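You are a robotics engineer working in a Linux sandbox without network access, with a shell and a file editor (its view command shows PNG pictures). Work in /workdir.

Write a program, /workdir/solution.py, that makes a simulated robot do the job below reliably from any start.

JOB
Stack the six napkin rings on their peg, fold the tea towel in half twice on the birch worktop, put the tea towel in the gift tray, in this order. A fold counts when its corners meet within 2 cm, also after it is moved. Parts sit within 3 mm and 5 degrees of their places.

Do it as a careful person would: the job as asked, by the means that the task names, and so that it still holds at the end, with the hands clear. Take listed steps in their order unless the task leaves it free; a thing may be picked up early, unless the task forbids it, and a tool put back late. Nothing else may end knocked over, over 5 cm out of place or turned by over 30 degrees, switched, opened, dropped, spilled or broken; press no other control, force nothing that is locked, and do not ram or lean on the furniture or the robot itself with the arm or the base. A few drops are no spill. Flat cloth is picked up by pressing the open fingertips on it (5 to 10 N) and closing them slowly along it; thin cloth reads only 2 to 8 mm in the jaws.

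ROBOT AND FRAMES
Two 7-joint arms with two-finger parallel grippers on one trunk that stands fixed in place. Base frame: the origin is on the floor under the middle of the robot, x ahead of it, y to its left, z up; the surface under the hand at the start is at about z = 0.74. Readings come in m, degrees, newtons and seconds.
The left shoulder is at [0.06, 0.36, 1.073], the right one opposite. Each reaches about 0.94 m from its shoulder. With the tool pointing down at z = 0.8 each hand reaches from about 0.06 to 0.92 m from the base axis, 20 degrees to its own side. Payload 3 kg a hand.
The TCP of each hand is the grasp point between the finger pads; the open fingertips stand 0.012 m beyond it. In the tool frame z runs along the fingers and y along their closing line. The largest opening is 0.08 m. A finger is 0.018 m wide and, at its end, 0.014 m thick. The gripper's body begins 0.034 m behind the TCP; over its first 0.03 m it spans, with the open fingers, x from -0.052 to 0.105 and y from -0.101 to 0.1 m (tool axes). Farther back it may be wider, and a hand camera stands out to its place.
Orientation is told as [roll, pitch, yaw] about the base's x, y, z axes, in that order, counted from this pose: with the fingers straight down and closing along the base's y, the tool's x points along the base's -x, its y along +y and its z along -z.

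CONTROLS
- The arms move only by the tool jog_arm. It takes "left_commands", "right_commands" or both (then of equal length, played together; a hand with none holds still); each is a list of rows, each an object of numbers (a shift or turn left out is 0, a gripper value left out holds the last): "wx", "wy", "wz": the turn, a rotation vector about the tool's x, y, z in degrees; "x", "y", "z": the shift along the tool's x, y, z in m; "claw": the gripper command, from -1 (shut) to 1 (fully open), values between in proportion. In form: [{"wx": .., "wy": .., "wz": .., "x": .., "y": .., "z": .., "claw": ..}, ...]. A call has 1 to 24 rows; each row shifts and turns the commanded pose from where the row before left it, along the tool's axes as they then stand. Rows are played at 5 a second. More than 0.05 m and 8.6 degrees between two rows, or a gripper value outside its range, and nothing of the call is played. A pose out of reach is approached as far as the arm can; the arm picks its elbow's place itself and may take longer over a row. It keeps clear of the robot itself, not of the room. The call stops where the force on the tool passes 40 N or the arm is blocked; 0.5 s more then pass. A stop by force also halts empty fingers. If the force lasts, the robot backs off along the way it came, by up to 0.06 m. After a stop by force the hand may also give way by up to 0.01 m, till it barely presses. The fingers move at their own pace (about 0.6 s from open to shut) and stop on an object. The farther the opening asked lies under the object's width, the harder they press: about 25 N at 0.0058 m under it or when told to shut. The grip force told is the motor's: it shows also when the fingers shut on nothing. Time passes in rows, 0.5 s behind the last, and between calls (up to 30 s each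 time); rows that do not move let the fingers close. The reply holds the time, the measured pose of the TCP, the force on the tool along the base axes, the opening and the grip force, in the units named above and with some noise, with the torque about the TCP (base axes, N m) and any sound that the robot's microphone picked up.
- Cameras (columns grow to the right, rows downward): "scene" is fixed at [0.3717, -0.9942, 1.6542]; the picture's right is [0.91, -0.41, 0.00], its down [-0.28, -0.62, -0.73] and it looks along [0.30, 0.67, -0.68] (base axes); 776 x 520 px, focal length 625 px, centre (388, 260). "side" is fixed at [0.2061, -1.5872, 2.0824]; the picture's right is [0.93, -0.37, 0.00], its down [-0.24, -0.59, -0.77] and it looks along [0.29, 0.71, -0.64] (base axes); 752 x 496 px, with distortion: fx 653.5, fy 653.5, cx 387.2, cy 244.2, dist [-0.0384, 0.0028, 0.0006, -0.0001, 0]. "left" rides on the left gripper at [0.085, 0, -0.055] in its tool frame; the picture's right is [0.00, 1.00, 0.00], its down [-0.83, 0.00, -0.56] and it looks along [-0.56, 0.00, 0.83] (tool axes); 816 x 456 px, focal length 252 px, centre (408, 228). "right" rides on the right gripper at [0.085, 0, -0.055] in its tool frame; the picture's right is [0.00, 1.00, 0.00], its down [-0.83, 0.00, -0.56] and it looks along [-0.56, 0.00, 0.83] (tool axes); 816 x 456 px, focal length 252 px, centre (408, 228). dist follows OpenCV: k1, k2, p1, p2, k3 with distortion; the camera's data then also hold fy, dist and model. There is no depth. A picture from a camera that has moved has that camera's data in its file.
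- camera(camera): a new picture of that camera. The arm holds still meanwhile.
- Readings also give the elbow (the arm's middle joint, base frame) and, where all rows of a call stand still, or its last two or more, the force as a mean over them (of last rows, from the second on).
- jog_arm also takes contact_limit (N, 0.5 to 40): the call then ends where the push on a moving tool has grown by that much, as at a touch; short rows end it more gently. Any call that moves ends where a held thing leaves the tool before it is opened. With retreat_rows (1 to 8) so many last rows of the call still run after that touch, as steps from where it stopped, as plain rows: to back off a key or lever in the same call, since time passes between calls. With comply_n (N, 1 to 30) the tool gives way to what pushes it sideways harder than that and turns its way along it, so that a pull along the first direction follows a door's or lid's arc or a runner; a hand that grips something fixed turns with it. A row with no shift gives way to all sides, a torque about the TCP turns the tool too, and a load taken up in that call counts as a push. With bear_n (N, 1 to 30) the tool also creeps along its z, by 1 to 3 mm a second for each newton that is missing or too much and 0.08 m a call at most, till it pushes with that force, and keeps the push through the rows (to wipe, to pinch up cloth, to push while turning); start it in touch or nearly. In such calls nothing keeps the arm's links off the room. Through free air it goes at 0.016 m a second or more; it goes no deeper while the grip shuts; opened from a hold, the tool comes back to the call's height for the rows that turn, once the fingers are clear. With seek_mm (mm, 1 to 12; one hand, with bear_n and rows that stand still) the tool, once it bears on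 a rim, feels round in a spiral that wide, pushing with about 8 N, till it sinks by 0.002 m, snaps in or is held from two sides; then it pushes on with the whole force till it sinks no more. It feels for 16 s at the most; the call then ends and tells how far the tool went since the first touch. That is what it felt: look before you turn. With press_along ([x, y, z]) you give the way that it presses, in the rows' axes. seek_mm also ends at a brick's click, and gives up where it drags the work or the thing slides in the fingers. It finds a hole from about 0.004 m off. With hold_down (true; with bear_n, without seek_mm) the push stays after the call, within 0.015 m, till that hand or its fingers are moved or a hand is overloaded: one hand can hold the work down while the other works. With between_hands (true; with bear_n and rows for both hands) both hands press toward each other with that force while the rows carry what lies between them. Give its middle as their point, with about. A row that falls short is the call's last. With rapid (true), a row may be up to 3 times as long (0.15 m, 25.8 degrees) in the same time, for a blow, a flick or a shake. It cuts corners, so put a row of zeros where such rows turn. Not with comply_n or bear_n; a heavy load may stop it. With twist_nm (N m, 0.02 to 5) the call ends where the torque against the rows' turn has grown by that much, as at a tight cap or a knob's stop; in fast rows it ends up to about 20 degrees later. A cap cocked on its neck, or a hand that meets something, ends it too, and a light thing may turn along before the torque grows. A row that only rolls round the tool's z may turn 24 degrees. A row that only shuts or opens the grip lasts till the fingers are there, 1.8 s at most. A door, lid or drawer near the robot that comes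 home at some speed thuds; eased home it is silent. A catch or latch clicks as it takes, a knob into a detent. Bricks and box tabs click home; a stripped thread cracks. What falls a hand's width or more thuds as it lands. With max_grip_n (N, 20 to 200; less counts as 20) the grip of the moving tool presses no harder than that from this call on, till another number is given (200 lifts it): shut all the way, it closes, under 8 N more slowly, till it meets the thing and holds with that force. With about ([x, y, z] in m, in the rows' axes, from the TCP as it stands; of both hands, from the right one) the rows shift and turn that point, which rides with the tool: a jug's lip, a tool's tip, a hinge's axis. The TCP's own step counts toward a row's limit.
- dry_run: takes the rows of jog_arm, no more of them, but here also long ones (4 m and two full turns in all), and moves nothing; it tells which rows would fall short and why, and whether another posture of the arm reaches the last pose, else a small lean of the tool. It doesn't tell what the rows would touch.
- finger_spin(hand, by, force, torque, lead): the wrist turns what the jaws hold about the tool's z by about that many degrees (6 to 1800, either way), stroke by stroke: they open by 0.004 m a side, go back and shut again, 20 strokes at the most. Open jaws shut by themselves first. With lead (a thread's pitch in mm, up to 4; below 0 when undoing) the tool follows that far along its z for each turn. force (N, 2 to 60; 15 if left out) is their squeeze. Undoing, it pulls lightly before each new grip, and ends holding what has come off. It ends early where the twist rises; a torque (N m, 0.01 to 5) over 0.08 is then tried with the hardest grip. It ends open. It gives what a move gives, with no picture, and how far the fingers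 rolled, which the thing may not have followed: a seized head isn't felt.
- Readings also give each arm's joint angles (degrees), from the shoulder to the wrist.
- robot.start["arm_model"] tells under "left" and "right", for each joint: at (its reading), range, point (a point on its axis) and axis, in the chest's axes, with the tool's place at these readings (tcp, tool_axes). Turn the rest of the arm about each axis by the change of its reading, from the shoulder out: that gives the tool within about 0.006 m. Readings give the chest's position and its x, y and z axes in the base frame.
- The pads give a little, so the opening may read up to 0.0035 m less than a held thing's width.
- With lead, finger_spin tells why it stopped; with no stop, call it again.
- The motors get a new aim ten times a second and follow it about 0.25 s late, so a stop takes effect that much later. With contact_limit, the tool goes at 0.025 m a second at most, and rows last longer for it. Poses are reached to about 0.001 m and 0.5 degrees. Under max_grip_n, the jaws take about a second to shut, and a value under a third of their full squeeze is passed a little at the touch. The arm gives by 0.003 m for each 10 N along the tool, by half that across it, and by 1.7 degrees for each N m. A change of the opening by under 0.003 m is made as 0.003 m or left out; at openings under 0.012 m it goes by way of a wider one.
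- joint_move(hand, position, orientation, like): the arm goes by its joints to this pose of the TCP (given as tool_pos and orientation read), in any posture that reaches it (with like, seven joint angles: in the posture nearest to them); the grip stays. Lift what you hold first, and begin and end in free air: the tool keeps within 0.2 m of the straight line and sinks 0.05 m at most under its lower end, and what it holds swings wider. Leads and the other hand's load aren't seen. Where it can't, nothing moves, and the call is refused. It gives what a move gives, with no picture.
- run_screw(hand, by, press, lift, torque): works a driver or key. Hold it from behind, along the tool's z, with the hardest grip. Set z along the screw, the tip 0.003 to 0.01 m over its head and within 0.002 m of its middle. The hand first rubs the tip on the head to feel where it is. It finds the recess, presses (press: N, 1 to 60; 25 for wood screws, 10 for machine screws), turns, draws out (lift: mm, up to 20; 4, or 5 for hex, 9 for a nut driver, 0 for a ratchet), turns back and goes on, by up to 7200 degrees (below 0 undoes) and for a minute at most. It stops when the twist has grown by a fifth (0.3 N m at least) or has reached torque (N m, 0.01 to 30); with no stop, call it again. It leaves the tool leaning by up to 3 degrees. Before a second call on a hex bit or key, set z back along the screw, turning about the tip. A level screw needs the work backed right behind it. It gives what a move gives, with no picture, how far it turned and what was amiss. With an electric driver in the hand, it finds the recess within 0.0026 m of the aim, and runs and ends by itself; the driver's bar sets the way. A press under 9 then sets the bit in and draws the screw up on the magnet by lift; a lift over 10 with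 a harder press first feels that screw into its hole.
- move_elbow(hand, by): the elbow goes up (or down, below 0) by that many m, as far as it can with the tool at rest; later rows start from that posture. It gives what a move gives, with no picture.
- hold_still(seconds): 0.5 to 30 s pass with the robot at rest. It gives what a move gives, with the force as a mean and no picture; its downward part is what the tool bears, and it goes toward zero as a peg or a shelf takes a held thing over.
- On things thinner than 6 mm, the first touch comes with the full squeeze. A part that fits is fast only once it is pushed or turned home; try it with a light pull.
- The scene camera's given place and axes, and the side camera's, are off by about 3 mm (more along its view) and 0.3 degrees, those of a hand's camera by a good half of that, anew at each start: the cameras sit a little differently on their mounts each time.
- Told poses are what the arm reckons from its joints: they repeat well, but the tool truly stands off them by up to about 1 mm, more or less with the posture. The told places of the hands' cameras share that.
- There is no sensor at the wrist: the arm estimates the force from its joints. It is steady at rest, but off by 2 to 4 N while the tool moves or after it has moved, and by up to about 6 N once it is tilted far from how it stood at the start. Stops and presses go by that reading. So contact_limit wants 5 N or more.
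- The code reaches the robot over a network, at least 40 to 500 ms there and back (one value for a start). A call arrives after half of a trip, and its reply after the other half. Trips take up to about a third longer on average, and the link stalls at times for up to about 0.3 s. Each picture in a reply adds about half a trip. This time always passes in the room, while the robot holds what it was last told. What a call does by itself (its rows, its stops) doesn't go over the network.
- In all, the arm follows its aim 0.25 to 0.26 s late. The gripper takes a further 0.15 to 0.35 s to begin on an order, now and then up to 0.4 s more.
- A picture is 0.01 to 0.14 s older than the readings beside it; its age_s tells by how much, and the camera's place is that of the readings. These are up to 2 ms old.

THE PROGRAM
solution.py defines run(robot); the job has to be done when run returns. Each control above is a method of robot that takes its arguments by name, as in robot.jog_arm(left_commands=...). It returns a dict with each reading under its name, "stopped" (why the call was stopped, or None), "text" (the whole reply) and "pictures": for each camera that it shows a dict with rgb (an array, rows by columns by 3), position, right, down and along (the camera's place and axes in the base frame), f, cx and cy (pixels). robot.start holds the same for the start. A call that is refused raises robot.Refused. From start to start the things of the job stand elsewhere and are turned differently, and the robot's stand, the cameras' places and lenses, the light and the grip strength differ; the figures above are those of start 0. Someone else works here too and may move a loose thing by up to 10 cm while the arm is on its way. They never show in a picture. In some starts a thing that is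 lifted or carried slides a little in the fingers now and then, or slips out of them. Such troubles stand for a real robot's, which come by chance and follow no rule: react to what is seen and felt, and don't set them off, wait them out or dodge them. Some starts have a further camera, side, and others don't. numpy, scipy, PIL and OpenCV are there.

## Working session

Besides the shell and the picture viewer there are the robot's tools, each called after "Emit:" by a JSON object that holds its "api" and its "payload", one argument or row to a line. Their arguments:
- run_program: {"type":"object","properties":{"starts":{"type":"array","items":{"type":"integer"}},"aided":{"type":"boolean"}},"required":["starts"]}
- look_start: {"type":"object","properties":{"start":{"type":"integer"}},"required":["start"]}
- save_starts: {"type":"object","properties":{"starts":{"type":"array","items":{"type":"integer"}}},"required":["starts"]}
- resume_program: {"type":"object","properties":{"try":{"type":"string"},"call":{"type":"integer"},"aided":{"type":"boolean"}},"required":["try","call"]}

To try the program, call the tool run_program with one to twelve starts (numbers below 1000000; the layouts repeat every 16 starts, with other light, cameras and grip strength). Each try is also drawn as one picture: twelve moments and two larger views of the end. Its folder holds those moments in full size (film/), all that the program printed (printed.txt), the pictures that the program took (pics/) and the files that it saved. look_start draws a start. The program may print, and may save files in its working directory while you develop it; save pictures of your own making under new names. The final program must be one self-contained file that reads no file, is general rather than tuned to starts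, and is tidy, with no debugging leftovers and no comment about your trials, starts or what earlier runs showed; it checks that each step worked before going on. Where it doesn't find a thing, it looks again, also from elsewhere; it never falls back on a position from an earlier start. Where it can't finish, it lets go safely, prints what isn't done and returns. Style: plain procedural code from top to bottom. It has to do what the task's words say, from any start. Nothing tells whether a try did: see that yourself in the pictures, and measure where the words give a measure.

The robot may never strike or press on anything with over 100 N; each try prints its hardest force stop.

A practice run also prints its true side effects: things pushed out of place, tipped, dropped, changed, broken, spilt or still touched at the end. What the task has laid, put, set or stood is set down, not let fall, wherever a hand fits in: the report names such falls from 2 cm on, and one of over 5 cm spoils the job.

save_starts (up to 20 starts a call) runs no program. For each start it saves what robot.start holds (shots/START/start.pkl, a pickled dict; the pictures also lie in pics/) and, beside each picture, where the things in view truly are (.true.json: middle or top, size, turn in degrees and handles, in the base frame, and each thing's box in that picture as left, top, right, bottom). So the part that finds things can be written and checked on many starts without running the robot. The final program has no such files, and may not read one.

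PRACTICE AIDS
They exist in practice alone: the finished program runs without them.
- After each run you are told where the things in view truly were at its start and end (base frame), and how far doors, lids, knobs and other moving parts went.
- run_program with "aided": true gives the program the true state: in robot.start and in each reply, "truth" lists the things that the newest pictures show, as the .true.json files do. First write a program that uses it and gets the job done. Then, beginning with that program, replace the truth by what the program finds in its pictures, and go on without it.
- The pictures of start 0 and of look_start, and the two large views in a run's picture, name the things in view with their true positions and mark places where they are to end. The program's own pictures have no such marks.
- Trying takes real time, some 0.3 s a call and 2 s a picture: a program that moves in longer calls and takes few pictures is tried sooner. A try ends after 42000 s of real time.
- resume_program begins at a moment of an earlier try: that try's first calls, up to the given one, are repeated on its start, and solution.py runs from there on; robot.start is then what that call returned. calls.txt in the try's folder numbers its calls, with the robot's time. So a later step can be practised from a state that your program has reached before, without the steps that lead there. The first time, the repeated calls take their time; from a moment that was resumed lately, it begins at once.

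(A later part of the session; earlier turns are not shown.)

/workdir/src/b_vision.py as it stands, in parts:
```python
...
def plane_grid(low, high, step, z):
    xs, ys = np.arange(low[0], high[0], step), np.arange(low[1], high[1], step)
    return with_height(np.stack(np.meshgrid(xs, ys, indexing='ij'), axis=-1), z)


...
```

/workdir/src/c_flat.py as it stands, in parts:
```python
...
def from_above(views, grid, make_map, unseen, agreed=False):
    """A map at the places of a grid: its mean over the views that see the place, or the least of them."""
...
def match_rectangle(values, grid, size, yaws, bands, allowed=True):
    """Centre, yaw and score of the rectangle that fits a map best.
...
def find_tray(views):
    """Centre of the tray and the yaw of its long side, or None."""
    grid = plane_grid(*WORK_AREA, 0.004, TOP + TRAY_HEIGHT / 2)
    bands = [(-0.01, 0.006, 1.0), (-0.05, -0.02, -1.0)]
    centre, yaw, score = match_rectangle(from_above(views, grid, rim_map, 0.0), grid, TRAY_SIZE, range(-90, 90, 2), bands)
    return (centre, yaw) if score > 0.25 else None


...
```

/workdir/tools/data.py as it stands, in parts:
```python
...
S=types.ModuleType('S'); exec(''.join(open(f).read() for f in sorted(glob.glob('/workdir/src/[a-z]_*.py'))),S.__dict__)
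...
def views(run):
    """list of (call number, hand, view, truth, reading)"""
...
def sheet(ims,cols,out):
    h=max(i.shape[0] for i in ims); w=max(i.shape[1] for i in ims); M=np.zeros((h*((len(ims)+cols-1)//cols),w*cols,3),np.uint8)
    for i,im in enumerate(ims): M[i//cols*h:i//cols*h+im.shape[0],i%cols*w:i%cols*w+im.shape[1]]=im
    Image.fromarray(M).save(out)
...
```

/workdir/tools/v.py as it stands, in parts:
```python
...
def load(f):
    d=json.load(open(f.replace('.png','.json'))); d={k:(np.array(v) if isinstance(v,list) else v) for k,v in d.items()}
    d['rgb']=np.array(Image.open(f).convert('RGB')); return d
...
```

```bash
cd /workdir; cat tools/show.sh tools/strip.py tools/data.py | head -80; ls runs | tail -30; python3 - <<'E'
import pickle
L=pickle.load(open('tools/layouts.pkl','rb'))
print(type(L)); 
for k in (L if isinstance(L,dict) else range(len(L))): print(k, str(L[k])[:400])
E
```

```text
#!/bin/sh
for d in /workdir/runs/$1_*; do echo == ${d##*_start}; grep -E "${2:-CFG|pinch2|hang2|REL|STOP|PAIR|Error|GiveUp:}" $d/dbg.txt | sed -E 's/^\[[0-9]+ t=[0-9]+\] +//; s/ d \[[^]]*\]//; s/,//g' | cut -c1-${3:-140}; done
import sys,glob
from PIL import Image
runs=sys.argv[2:]; n=int(sys.argv[1]); M=Image.new('RGB',(n*300,168*len(runs)))
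for r,run in enumerate(runs):
    fs=sorted(glob.glob('/workdir/runs/%s*/pics/*.png'%run),key=lambda f:int(f.split('/')[-1].split('_')[0]))[-n:]
    for i,f in enumerate(fs):
        m=Image.open(f)
        m=m.crop((180,250,540,452)) if 'scene' in f else m.crop((108,90,708,426))
        M.paste(m.resize((300,168),Image.LANCZOS),(300*i,168*r))
M.save('/workdir/view/a.png')
import sys,pickle,glob,json; sys.path.insert(0,'tools'); sys.path.insert(0,'.')
import numpy as np, cv2, v as V
from PIL import Image
import importlib.util,types
S=types.ModuleType('S'); exec(''.join(open(f).read() for f in sorted(glob.glob('/workdir/src/[a-z]_*.py'))),S.__dict__)
np.set_printoptions(suppress=True,precision=4,linewidth=200)
def views(run):
    """list of (call number, hand, view, truth, reading)"""
    L=pickle.load(open(f'runs/{run}/log.pkl','rb')); files=[f for f in sorted(glob.glob(f'runs/{run}/pics/*.png'),key=lambda f:int(f.split('/')[-1].split('_')[0])) if not f.split('/')[-1].startswith('000')]
    cams=[l for l in L if l[1]=='camera']; files=files[len(files)-len(cams):]
    out=[]; last=None; mount={'left':[],'right':[]}; k=0
    for n,name,kw,r in L:
        if 'left_tool_pos' in r: last=r
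        if name=='camera':
            f=files[k]; k+=1; h=kw['camera']
            if h not in mount: continue
            p=V.load(f); p['file']=f
            class R:
                def camera(self,camera): return {'pictures':{camera:p}}
            out.append((n,h,S.look({'robot':R(),'now':last,'mount':mount},h),r.get('truth'),last))
    return out
def sheet(ims,cols,out):
    h=max(i.shape[0] for i in ims); w=max(i.shape[1] for i in ims); M=np.zeros((h*((len(ims)+cols-1)//cols),w*cols,3),np.uint8)
    for i,im in enumerate(ims): M[i//cols*h:i//cols*h+im.shape[0],i%cols*w:i%cols*w+im.shape[1]]=im
    Image.fromarray(M).save(out)
def draw(view,c,a,circ,size=380,span=.07,txt=''):
    o,d=S.outline(view,c,a,circ); px=S.project(view,c+o); m=px.mean(0); k=size/(span*view['f']/((c-view['position'])@view['along']))
    M=np.array([[k,0,size/2-k*m[0]],[0,k,size/2-k*m[1]]])
    im=cv2.warpAffine(view['rgb'],M,(size,size),flags=cv2.INTER_CUBIC)
    for u in px: cv2.circle(im,tuple(int(round(x)) for x in M@[*u,1]),1,(0,255,0),-1)
    cv2.putText(im,txt,(4,14),0,.45,(0,0,255),1)
    return im
030_start906
031_start906
032_start906
033_start906
034_start906
035_start906
036_start906
037_start906
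038_start906
039_start906
040_start906
041_start1002
041_start1018
041_start1034
041_start1050
041_start1066
041_start1082
041_start1098
041_start1114
041_start938
041_start954
041_start970
041_start986
042_start970
043_start970
044_start970
045_start970
046_start970
047_start970
048_start970
<class 'dict'>
0 {'wall': 0.58, 'near': 0.358, 'peg': [0.67, 0.355, 0.818], 'rings': [([0.39, 0.337, 0.757], 24), ([0.395, 0.437, 0.754], 15), ([0.504, 0.313, 0.758], 0), ([0.493, 0.432, 0.758], 1), ([0.608, 0.268, 0.757], 20), ([0.564, 0.432, 0.758], 2)], 'board': {'name': 'ring board', 'centre': [0.553, 0.355, 0.744], 'size': [0.16, 0.32, 0.009], 'yaw': -90.0, 'tilt': 0, 'foot_top_z': [0.74, 0.749], 'box': [332,
1 {'wall': 0.53, 'near': 0.258, 'peg': [0.57, 0.305, 0.818], 'rings': [([0.289, 0.271, 0.757], 23), ([0.307, 0.39, 0.755], 18), ([0.438, 0.257, 0.758], 0), ([0.404, 0.347, 0.758], 0), ([0.511, 0.219, 0.756], 20), ([0.57, 0.392, 0.756], 19)], 'board': {'name': 'ring board', 'centre': [0.453, 0.305, 0.744], 'size': [0.16, 0.32, 0.009], 'yaw': -90.0, 'tilt': 0, 'foot_top_z': [0.74, 0.749], 'box': [363,
2 {'wall': 0.53, 'near': 0.258, 'peg': [0.57, 0.303, 0.819], 'rings': [([0.29, 0.265, 0.757], 25), ([0.484, 0.213, 0.756], 16), ([0.41, 0.219, 0.757], 24), ([0.358, 0.365, 0.758], 0), ([0.546, 0.211, 0.755], 15), ([0.484, 0.363, 0.758], 0)], 'board': {'name': 'ring board', 'centre': [0.453, 0.305, 0.744], 'size': [0.16, 0.32, 0.009], 'yaw': -90.0, 'tilt': 0, 'foot_top_z': [0.74, 0.749], 'box': [270,
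3 {'wall': 0.58, 'near': 0.358, 'peg': [0.636, 0.339, 0.82], 'rings': [([0.427, 0.313, 0.758], 0), ([0.413, 0.426, 0.758], 1), ([0.504, 0.313, 0.758], 0), ([0.504, 0.397, 0.758], 0), ([0.576, 0.329, 0.759], 3), ([0.621, 0.438, 0.757], 23)], 'board': {'name': 'ring board', 'centre': [0.553, 0.355, 0.744], 'size': [0.16, 0.32, 0.009], 'yaw': -90.0, 'tilt': 0, 'foot_top_z': [0.74, 0.749], 'box': [325, 
4 {'wall': 0.63, 'near': 0.30799999999999994, 'peg': [0.619, 0.398, 0.819], 'rings': [([0.356, 0.382, 0.758], 1), ([0.375, 0.461, 0.758], 0), ([0.453, 0.389, 0.758], 0), ([0.452, 0.468, 0.758], 0), ([0.519, 0.308, 0.755], 14), ([0.389, 0.31, 0.754], 14)], 'board': {'name': 'ring board', 'centre': [0.503, 0.405, 0.744], 'size': [0.16, 0.32, 0.009], 'yaw': -90.0, 'tilt': 0, 'foot_top_z': [0.74, 0.749]
5 {'wall': 0.58, 'near': 0.258, 'peg': [0.57, 0.355, 0.818], 'rings': [([0.326, 0.313, 0.758], 0), ([0.313, 0.424, 0.758], 1), ([0.404, 0.313, 0.758], 0), ([0.56, 0.266, 0.757], 19), ([0.474, 0.351, 0.758], 0), ([0.511, 0.448, 0.754], 16)], 'board': {'name': 'ring board', 'centre': [0.453, 0.355, 0.744], 'size': [0.16, 0.32, 0.009], 'yaw': -90.0, 'tilt': 0, 'foot_top_z': [0.74, 0.749], 'box': [323, 
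6 {'wall': 0.6799999999999999, 'near': 0.258, 'peg': [0.57, 0.455, 0.818], 'rings': [([0.326, 0.388, 0.758], 0), ([0.305, 0.479, 0.758], 0), ([0.404, 0.413, 0.758], 0), ([0.374, 0.515, 0.758], 0), ([0.517, 0.366, 0.756], 18), ([0.457, 0.527, 0.758], 1)], 'board': {'name': 'ring board', 'centre': [0.453, 0.455, 0.744], 'size': [0.16, 0.32, 0.009], 'yaw': -90.0, 'tilt': 0, 'foot_top_z': [0.74, 0.749],
7 {'wall': 0.53, 'near': 0.30799999999999994, 'peg': [0.614, 0.282, 0.82], 'rings': [([0.359, 0.253, 0.758], 0), ([0.354, 0.367, 0.758], 1), ([0.454, 0.263, 0.758], 0), ([0.454, 0.347, 0.758], 0), ([0.579, 0.218, 0.757], 20), ([0.598, 0.392, 0.756], 20)], 'board': {'name': 'ring board', 'centre': [0.503, 0.305, 0.744], 'size': [0.16, 0.32, 0.009], 'yaw': -90.0, 'tilt': 0, 'foot_top_z': [0.74, 0.749]
8 {'wall': 0.6799999999999999, 'near': 0.258, 'peg': [0.554, 0.444, 0.819], 'rings': [([0.307, 0.413, 0.758], 0), ([0.29, 0.497, 0.757], 25), ([0.415, 0.412, 0.758], 0), ([0.397, 0.544, 0.755], 17), ([0.509, 0.369, 0.758], 21), ([0.482, 0.497, 0.758], 0)], 'board': {'name': 'ring board', 'centre': [0.453, 0.455, 0.744], 'size': [0.16, 0.32, 0.009], 'yaw': -90.0, 'tilt': 0, 'foot_top_z': [0.74, 0.749
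9 {'wall': 0.58, 'near': 0.358, 'peg': [0.67, 0.355, 0.818], 'rings': [([0.656, 0.45, 0.754], 15), ([0.384, 0.434, 0.754], 14), ([0.414, 0.361, 0.758], 0), ([0.541, 0.346, 0.758], 0), ([0.407, 0.272, 0.756], 19), ([0.508, 0.266, 0.756], 16)], 'board': {'name': 'ring board', 'centre': [0.553, 0.355, 0.744], 'size': [0.16, 0.32, 0.009], 'yaw': -90.0, 'tilt': 0, 'foot_top_z': [0.74, 0.749], 'box': [341
10 {'wall': 0.6799999999999999, 'near': 0.258, 'peg': [0.57, 0.455, 0.818], 'rings': [([0.302, 0.423, 0.758], 0), ([0.28, 0.531, 0.754], 14), ([0.397, 0.393, 0.758], 0), ([0.404, 0.497, 0.758], 0), ([0.469, 0.359, 0.754], 15), ([0.483, 0.531, 0.758], 0)], 'board': {'name': 'ring board', 'centre': [0.453, 0.455, 0.744], 'size': [0.16, 0.32, 0.009], 'yaw': -90.0, 'tilt': 0, 'foot_top_z': [0.74, 0.749],
11 {'wall': 0.53, 'near': 0.358, 'peg': [0.664, 0.285, 0.82], 'rings': [([0.39, 0.25, 0.757], 24), ([0.388, 0.387, 0.754], 14), ([0.503, 0.22, 0.757], 21), ([0.451, 0.359, 0.758], 0), ([0.596, 0.217, 0.757], 19), ([0.617, 0.394, 0.755], 18)], 'board': {'name': 'ring board', 'centre': [0.553, 0.305, 0.744], 'size': [0.16, 0.32, 0.009], 'yaw': -90.0, 'tilt': 0, 'foot_top_z': [0.74, 0.749], 'box': [286,
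12 {'wall': 0.6799999999999999, 'near': 0.30799999999999994, 'peg': [0.647, 0.46, 0.819], 'rings': [([0.355, 0.416, 0.758], 1), ([0.354, 0.53, 0.756], 20), ([0.454, 0.413, 0.758], 0), ([0.43, 0.545, 0.755], 17), ([0.532, 0.413, 0.758], 0), ([0.563, 0.548, 0.755], 15)], 'board': {'name': 'ring board', 'centre': [0.503, 0.455, 0.744], 'size': [0.16, 0.32, 0.009], 'yaw': -90.0, 'tilt': 0, 'foot_top_z': 
13 {'wall': 0.58, 'near': 0.358, 'peg': [0.67, 0.355, 0.818], 'rings': [([0.426, 0.313, 0.758], 0), ([0.426, 0.397, 0.758], 0), ([0.516, 0.284, 0.759], 2), ([0.499, 0.43, 0.758], 1), ([0.611, 0.266, 0.756], 18), ([0.582, 0.397, 0.758], 0)], 'board': {'name': 'ring board', 'centre': [0.553, 0.355, 0.744], 'size': [0.16, 0.32, 0.009], 'yaw': -90.0, 'tilt': 0, 'foot_top_z': [0.74, 0.749], 'box': [350, 0
14 {'wall': 0.53, 'near': 0.358, 'peg': [0.67, 0.305, 0.818], 'rings': [([0.381, 0.271, 0.755], 16), ([0.426, 0.347, 0.758], 0), ([0.469, 0.216, 0.755], 18), ([0.504, 0.347, 0.758], 0), ([0.581, 0.263, 0.759], 3), ([0.582, 0.347, 0.758], 0)], 'board': {'name': 'ring board', 'centre': [0.553, 0.305, 0.744], 'size': [0.16, 0.32, 0.009], 'yaw': -90.0, 'tilt': 0, 'foot_top_z': [0.74, 0.749], 'box': [318,
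15 {'wall': 0.53, 'near': 0.30799999999999994, 'peg': [0.615, 0.294, 0.819], 'rings': [([0.326, 0.229, 0.754], 13), ([0.408, 0.23, 0.758], 1), ([0.493, 0.27, 0.759], 3), ([0.428, 0.371, 0.758], 1), ([0.595, 0.214, 0.756], 17), ([0.524, 0.398, 0.755], 16)], 'board': {'name': 'ring board', 'centre': [0.503, 0.305, 0.744], 'size': [0.16, 0.32, 0.009], 'yaw': -90.0, 'tilt': 0, 'foot_top_z': [0.74, 0.749]
```

```bash
cd /workdir; grep -h "tray" runs/027_*/dbg.txt runs/041_*/dbg.txt | sed -E 's/^\[[0-9]+ t=[0-9]+\] +//' | sort | uniq -c | sort -rn | head -40; python3 - <<'E'
import pickle
L=pickle.load(open('/workdir/tools/layouts.pkl','rb'))
for k in L: print(k, {a:(b if a not in('tray','towel') else {c:b[c] for c in b if c in('centre','top','yaw','size','foot_top_z','inner')}) for a,b in L[k].items() if a in('tray','near','wall','towel')})
print(L[0]['tray'])
E
```

```text
     24 tray [500, -342] -6.0 [([0.5, -0.345, 0.744], -96.0)]
      7 tray [580, -398] 8.0 [([0.581, -0.399, 0.744], -83.0)]
      6 tray [500, -342] -6.0 [([0.5, -0.344, 0.744], -96.0)]
      6 tray [480, -410] -2.0 [([0.481, -0.414, 0.744], -92.0)]
      5 tray [568, -406] 0.0 [([0.568, -0.409, 0.744], -91.0)]
      5 tray [560, -466] 6.0 [([0.559, -0.47, 0.744], -84.0)]
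      5 tray [536, -426] 6.0 [([0.535, -0.429, 0.744], -84.0)]
      5 tray [512, -490] -2.0 [([0.512, -0.494, 0.744], -91.0)]
      5 tray [484, -486] -10.0 [([0.48, -0.49, 0.744], -101.0)]
      5 tray [472, -322] 6.0 [([0.474, -0.325, 0.744], -83.0)]
      4 tray [504, -466] -10.0 [([0.504, -0.473, 0.744], -101.0)]
      3 tray [608, -438] -4.0 [([0.612, -0.445, 0.744], -95.0)]
      3 tray [504, -470] -12.0 [([0.504, -0.473, 0.744], -101.0)]
      3 tray [500, -346] -6.0 [([0.5, -0.345, 0.744], -96.0)]
      3 tray [496, -342] -6.0 [([0.5, -0.344, 0.744], -96.0)]
      3 tray [460, -382] 0.0 [([0.46, -0.387, 0.744], -91.0)]
      3 tray [456, -382] 0.0 [([0.46, -0.387, 0.744], -91.0)]
      2 tray [608, -442] -4.0 [([0.612, -0.445, 0.744], -95.0)]
      2 tray [580, -398] 6.0 [([0.581, -0.399, 0.744], -83.0)]
      1 tray [540, -426] -8.0 [([0.538, -0.428, 0.744], -99.0)]
      1 tray [504, -466] -12.0 [([0.504, -0.473, 0.744], -101.0)]
0 {'wall': 0.58, 'near': 0.358, 'tray': {'top': [0.568, -0.409, 0.744], 'size': [0.242, 0.292], 'yaw': -91.0}, 'towel': {'centre': [0.677, 0.07, 0.741]}}
1 {'wall': 0.53, 'near': 0.258, 'tray': {'top': [0.48, -0.49, 0.744], 'size': [0.242, 0.292], 'yaw': -101.0}, 'towel': {'centre': [0.688, 0.034, 0.742]}}
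2 {'wall': 0.53, 'near': 0.258, 'tray': {'top': [0.512, -0.494, 0.744], 'size': [0.242, 0.292], 'yaw': -91.0}, 'towel': {'centre': [0.603, 0.044, 0.742]}}
3 {'wall': 0.58, 'near': 0.358, 'tray': {'top': [0.612, -0.445, 0.744], 'size': [0.242, 0.292], 'yaw': -95.0}, 'towel': {'centre': [0.707, 0.111, 0.742]}}
4 {'wall': 0.63, 'near': 0.30799999999999994, 'tray': {'top': [0.581, -0.399, 0.744], 'size': [0.242, 0.292], 'yaw': -83.0}, 'towel': {'centre': [0.645, 0.144, 0.742]}}
5 {'wall': 0.58, 'near': 0.258, 'tray': {'top': [0.46, -0.387, 0.744], 'size': [0.242, 0.292], 'yaw': -91.0}, 'towel': {'centre': [0.587, 0.049, 0.741]}}
6 {'wall': 0.6799999999999999, 'near': 0.258, 'tray': {'top': [0.474, -0.325, 0.744], 'size': [0.242, 0.292], 'yaw': -83.0}, 'towel': {'centre': [0.563, 0.186, 0.742]}}
7 {'wall': 0.53, 'near': 0.30799999999999994, 'tray': {'top': [0.504, -0.473, 0.744], 'size': [0.242, 0.292], 'yaw': -101.0}, 'towel': {'centre': [0.646, 0.064, 0.742]}}
8 {'wall': 0.6799999999999999, 'near': 0.258, 'tray': {'top': [0.483, -0.333, 0.744], 'size': [0.242, 0.292], 'yaw': -81.0}, 'towel': {'centre': [0.604, 0.188, 0.741]}}
9 {'wall': 0.58, 'near': 0.358, 'tray': {'top': [0.538, -0.428, 0.744], 'size': [0.242, 0.292], 'yaw': -99.0}, 'towel': {'centre': [0.65, 0.077, 0.741]}}
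10 {'wall': 0.6799999999999999, 'near': 0.258, 'tray': {'top': [0.5, -0.344, 0.744], 'size': [0.242, 0.292], 'yaw': -96.0}, 'towel': {'centre': [0.664, 0.173, 0.741]}}
11 {'wall': 0.53, 'near': 0.358, 'tray': {'centre': [0.559, -0.47, 0.752], 'size': [0.25, 0.3, 0.025], 'yaw': -84.0, 'foot_top_z': [0.74, 0.765]}, 'towel': {'centre': [0.705, 0.051, 0.742]}}
12 {'wall': 0.6799999999999999, 'near': 0.30799999999999994, 'tray': {'top': [0.518, -0.337, 0.744], 'size': [0.242, 0.292], 'yaw': -98.0}, 'towel': {'centre': [0.687, 0.198, 0.741]}}
13 {'wall': 0.58, 'near': 0.358, 'tray': {'top': [0.535, -0.429, 0.744], 'size': [0.242, 0.292], 'yaw': -84.0}, 'towel': {'centre': [0.646, 0.073, 0.741]}}
14 {'wall': 0.53, 'near': 0.358, 'tray': {'top': [0.567, -0.487, 0.744], 'size': [0.242, 0.292], 'yaw': -85.0}, 'towel': {'centre': [0.667, 0.009, 0.741]}}
15 {'wall': 0.53, 'near': 0.30799999999999994, 'tray': {'centre': [0.481, -0.413, 0.752], 'size': [0.25, 0.3, 0.025], 'yaw': -92.0, 'foot_top_z': [0.74, 0.765]}, 'towel': {'centre': [0.635, 0.043, 0.742]}}
{'name': 'gift tray', 'top': [0.568, -0.409, 0.744], 'size': [0.242, 0.292], 'yaw': -91.0}
```

```bash
cd /workdir; grep -n "^def " src/b_vision.py; sed -n 1,75p src/b_vision.py
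```

```text
3:def colour_maps(log_rgb, reference):
9:def make_view(picture):
22:def mount_error(picture):
43:def project(view, points):
57:def sample(image, pixels):
61:def in_sight(view, pixels):
70:def plane_grid(low, high, step, z):
75:def top_view(view, grid, *names):
83:def outline(view, centre, axis, circles):
101:def outline_pixels(view, centre, offsets, directions):
109:def ring_edge(view, inner, outer):
113:def peg_edge(view, inner, outer):
119:def fit_body(views, circles, edge, centre, axis, slack, tilt_slack, reach):
162:def peaks(score, grid, spacing, floor, count):
169:def fit_lying_ring(views, place, axes, reach=0.003):
176:def find_rings(views, low, high):
196:def fit_held_ring(view, centre, axis, hand_axes):
209:def peg_places(view, low, high, stacked):
226:def fit_peg(views, foot, axis, stacked, reach):
232:def find_peg(views, low, high, stacked):
239:def count_stacked(view, peg):
# ---------------------------------------------------------------- pictures

def colour_maps(log_rgb, reference):
    """Redness, paleness (bluer than the reference) and lightness, all zero for the reference."""
    r, g, b = np.moveaxis(log_rgb - reference, -1, 0)
    return (r - g) + 0.7 * (b - g), (b - g) - 0.7 * (r - g), g


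def make_view(picture):
    """A hand camera's picture with colour maps that are balanced on the birch of the worktop."""
    view = dict(picture)
    log_rgb = np.log(cv2.GaussianBlur(picture['rgb'].astype(np.float32), (0, 0), 0.8) + 8.0)
    palm = np.median(log_rgb[-8:, 200:-200].reshape(-1, 3), axis=0)
    coarse = log_rgb[:PALM_ROW:4, ::4].reshape(-1, 3)
    red, pale, light = colour_maps(coarse, palm)
    birch = (np.abs(red + 0.07) < 0.1) & (pale < -0.16) & (light > -0.3)
    reference = np.median(coarse[birch], axis=0) if birch.sum() > 100 else palm + [0.25, 0.16, -0.06]
    view['red'], view['pale'], view['light'] = colour_maps(log_rgb, reference.astype(np.float32))
    return view


def mount_error(picture):
    """How far a hand camera sits off its told place, in its own axes, from where it sees the open pads."""
    grey = cv2.GaussianBlur(picture['rgb'].astype(np.float32).max(axis=2), (0, 0), 0.7)
    middle = np.array([picture['cx'], picture['cy']])
    pads = []
    for side in (-1, 1):
        u, v = np.round(middle + picture['f'] * PAD_SEEN[:2] * [side, 1] / PAD_SEEN[2]).astype(int)
        window = grey[v - 55:v + 55, u - 50:u + 50]
        black = np.median(window[45:65, 42:58])
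        finger = np.median(grey[v + 25:v + 35, u + side * 38 - 4:u + side * 38 + 4])
        dark = cv2.morphologyEx((window < black + 0.4 * (finger - black)).astype(np.uint8), cv2.MORPH_OPEN,
                                cv2.getStructuringElement(cv2.MORPH_ELLIPSE, (11, 11)))
        labels = ndimage.label(dark)[0]
        blob = ndimage.binary_fill_holes(labels == labels[55, 50])
        if not (dark[55, 50] and 1700 < blob.sum() < 3000):
            return None
        pads.append(np.array(ndimage.center_of_mass(blob))[::-1] + [u - 49.5, v - 54.5] - middle)
    scale = 2 * PAD_SEEN[0] / (pads[1][0] - pads[0][0])
    return PAD_SEEN * [0, 1, 1] - scale * np.array([*(pads[0] + pads[1]) / 2, picture['f']])


def project(view, points):
    """Pixel places of points; those behind the camera land far outside the picture."""
    rays = np.asarray(points, float) - view['position']
    depth = np.maximum(rays @ view['along'], 1e-4)
    x, y = rays @ view['right'] / depth, rays @ view['down'] / depth
    if 'dist' in view:
        k1, k2, p1, p2, k3 = view['dist']
        r2 = np.minimum(x * x + y * y, 4.0)
        radial = 1 + r2 * (k1 + r2 * (k2 + r2 * k3))
        x, y = (x * radial + 2 * p1 * x * y + p2 * (r2 + 2 * x * x),
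                y * radial + 2 * p2 * x * y + p1 * (r2 + 2 * y * y))
    return np.stack([view['cx'] + view['f'] * x, view['cy'] + view.get('fy', view['f']) * y], axis=-1) - 0.5


def sample(image, pixels):
    return ndimage.map_coordinates(image, [pixels[..., 1], pixels[..., 0]], order=1, mode='nearest')


def in_sight(view, pixels):
    """Which pixels lie in the picture and are not hidden by the camera's own hand."""
    u, v = pixels[..., 0], pixels[..., 1]
    aside = np.abs(u - view['cx'])
    pad = 2600 * view['opening'] / 2
    finger = (v > 288) & (aside > pad - 18 + 0.4 * np.maximum(v - 365, 0)) & (aside < pad + 48 + 1.1 * (v - 288))
    return (u > 2) & (u < view['rgb'].shape[1] - 3) & (v > 2) & (v < PALM_ROW) & ~finger


def plane_grid(low, high, step, z):
    xs, ys = np.arange(low[0], high[0], step), np.arange(low[1], high[1], step)
    return with_height(np.stack(np.meshgrid(xs, ys, indexing='ij'), axis=-1), z)


def top_view(view, grid, *names):
```

```bash
cd /workdir; cat > tools/t_tray.py <<'E'
import sys; sys.path.insert(0,'tools')
from data import *
import os
out=[]
for d in sorted(glob.glob('runs/027_*'))+sorted(glob.glob('runs/041_*'))[:3]:
    run=d.split('/')[1]
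    try: vs=views(run)
    except Exception as e: print(run,e); continue
    for n,h,v,T,last in vs:
        if h=='right' and abs(last['right_tool_pos'][0]-.45)<.005 and abs(last['right_tool_pos'][1]+.38)<.005:
            t=[t for t in T if t['name']=='gift tray']
            if t: out.append((run,n,v,t[0]))
pickle.dump(out,open('/tmp/tray.pkl','wb')); print(len(out))
sheet([o[2]['rgb'] for o in (out[1],out[9],out[14],out[-1])],2,'view/a.png')
E
python3 tools/t_tray.py
```

```text
75
```

View /workdir/view/a.png

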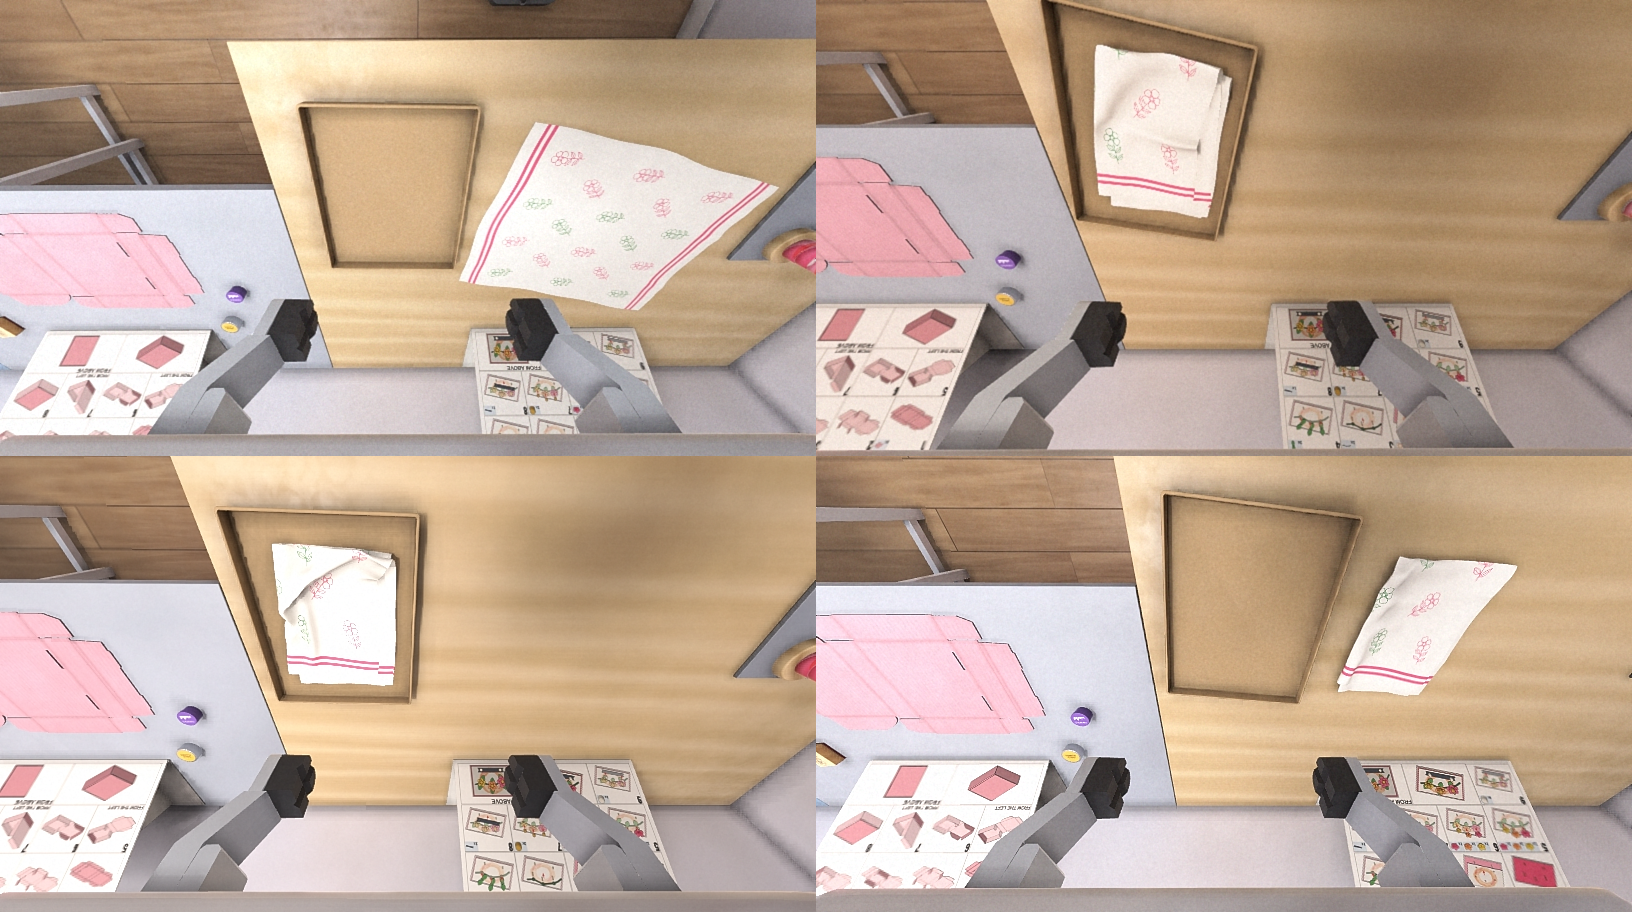

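```bash
cd /workdir; cat > tools/t_tray2.py <<'E'
import sys; sys.path.insert(0,'tools')
from data import *
import time
D=pickle.load(open('/tmp/tray.pkl','rb'))
def refine(views,centre,yaw):
    grid = S.plane_grid(centre - 0.19, centre + 0.19, 0.001, S.TOP + S.TRAY_HEIGHT)
    light = S.from_above(views, grid, lambda view: np.clip(view['light'],-1,0.1), 0.0)
    return S.match_rectangle(light, grid, S.TRAY_SIZE, yaw + np.arange(-3, 3.1, 0.5), [(-0.004, 0.0, 1.0), (-0.008, -0.004, -0.6), (0.0, 0.004, -0.4)],
        allowed=np.linalg.norm(grid[..., :2] - centre, axis=2) < 0.012)
E=[]
for run,n,v,t in D[::2]:
    c,y=S.find_tray([v]); t0=time.time(); c2,y2,s=refine([v],c,y)
    T=np.array(t.get('top',t.get('centre')))[:2]; ty=t['yaw']+90
    E.append([*(1000*(c-T)),y-ty,*(1000*(c2-T)),y2-ty,s,time.time()-t0])
E=np.array(E); print(np.round(E[::2],2)); print(E.mean(0),E.std(0))
E
python3 tools/t_tray2.py
```

```text
[[ 0.    3.    1.    0.    0.    0.    0.2   1.11]
 [ 0.    3.    1.    0.    0.    0.    0.2   1.  ]
 [ 4.    4.    1.    2.   -2.    0.    0.22  1.38]
 [ 0.    4.   -1.    0.   -1.   -0.5   0.22  1.56]
 [-4.    3.    1.   -2.    1.    0.    0.19  1.98]
 [-1.    1.   -1.    0.   -2.    0.    0.17  1.52]
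 [-1.    1.    1.    0.   -4.    0.    0.17  1.02]
 [-1.    1.    1.   -1.   -1.    0.    0.18  1.36]
 [ 0.    5.    1.    1.    0.    0.5   0.2   0.98]
 [-2.    3.   -1.   -1.    0.   -0.5   0.22  1.95]
 [ 0.    3.   -1.    0.    0.    0.    0.23  0.98]
 [ 0.    7.    1.   -1.    1.    0.    0.23  1.07]
 [ 2.    2.    1.    1.   -1.    0.    0.23  0.88]
 [ 1.    4.    0.    0.   -1.   -0.5   0.2   0.99]
 [ 1.    3.    0.    1.   -2.    0.    0.18  1.54]
 [-1.    4.    0.   -1.    1.    0.    0.2   1.71]
 [-1.    4.    0.   -1.    1.    0.    0.19  1.97]
 [ 0.    3.    0.    0.    0.    0.5   0.21  1.82]
 [ 0.    3.    0.    1.   -1.    0.    0.22  0.96]]
[-0.3421  3.3421  0.2368  0.1842 -0.6053 -0.0263  0.2021  1.2986] [1.7513 1.6428 0.7758 1.1665 1.2678 0.2797 0.0214 0.3891]
```

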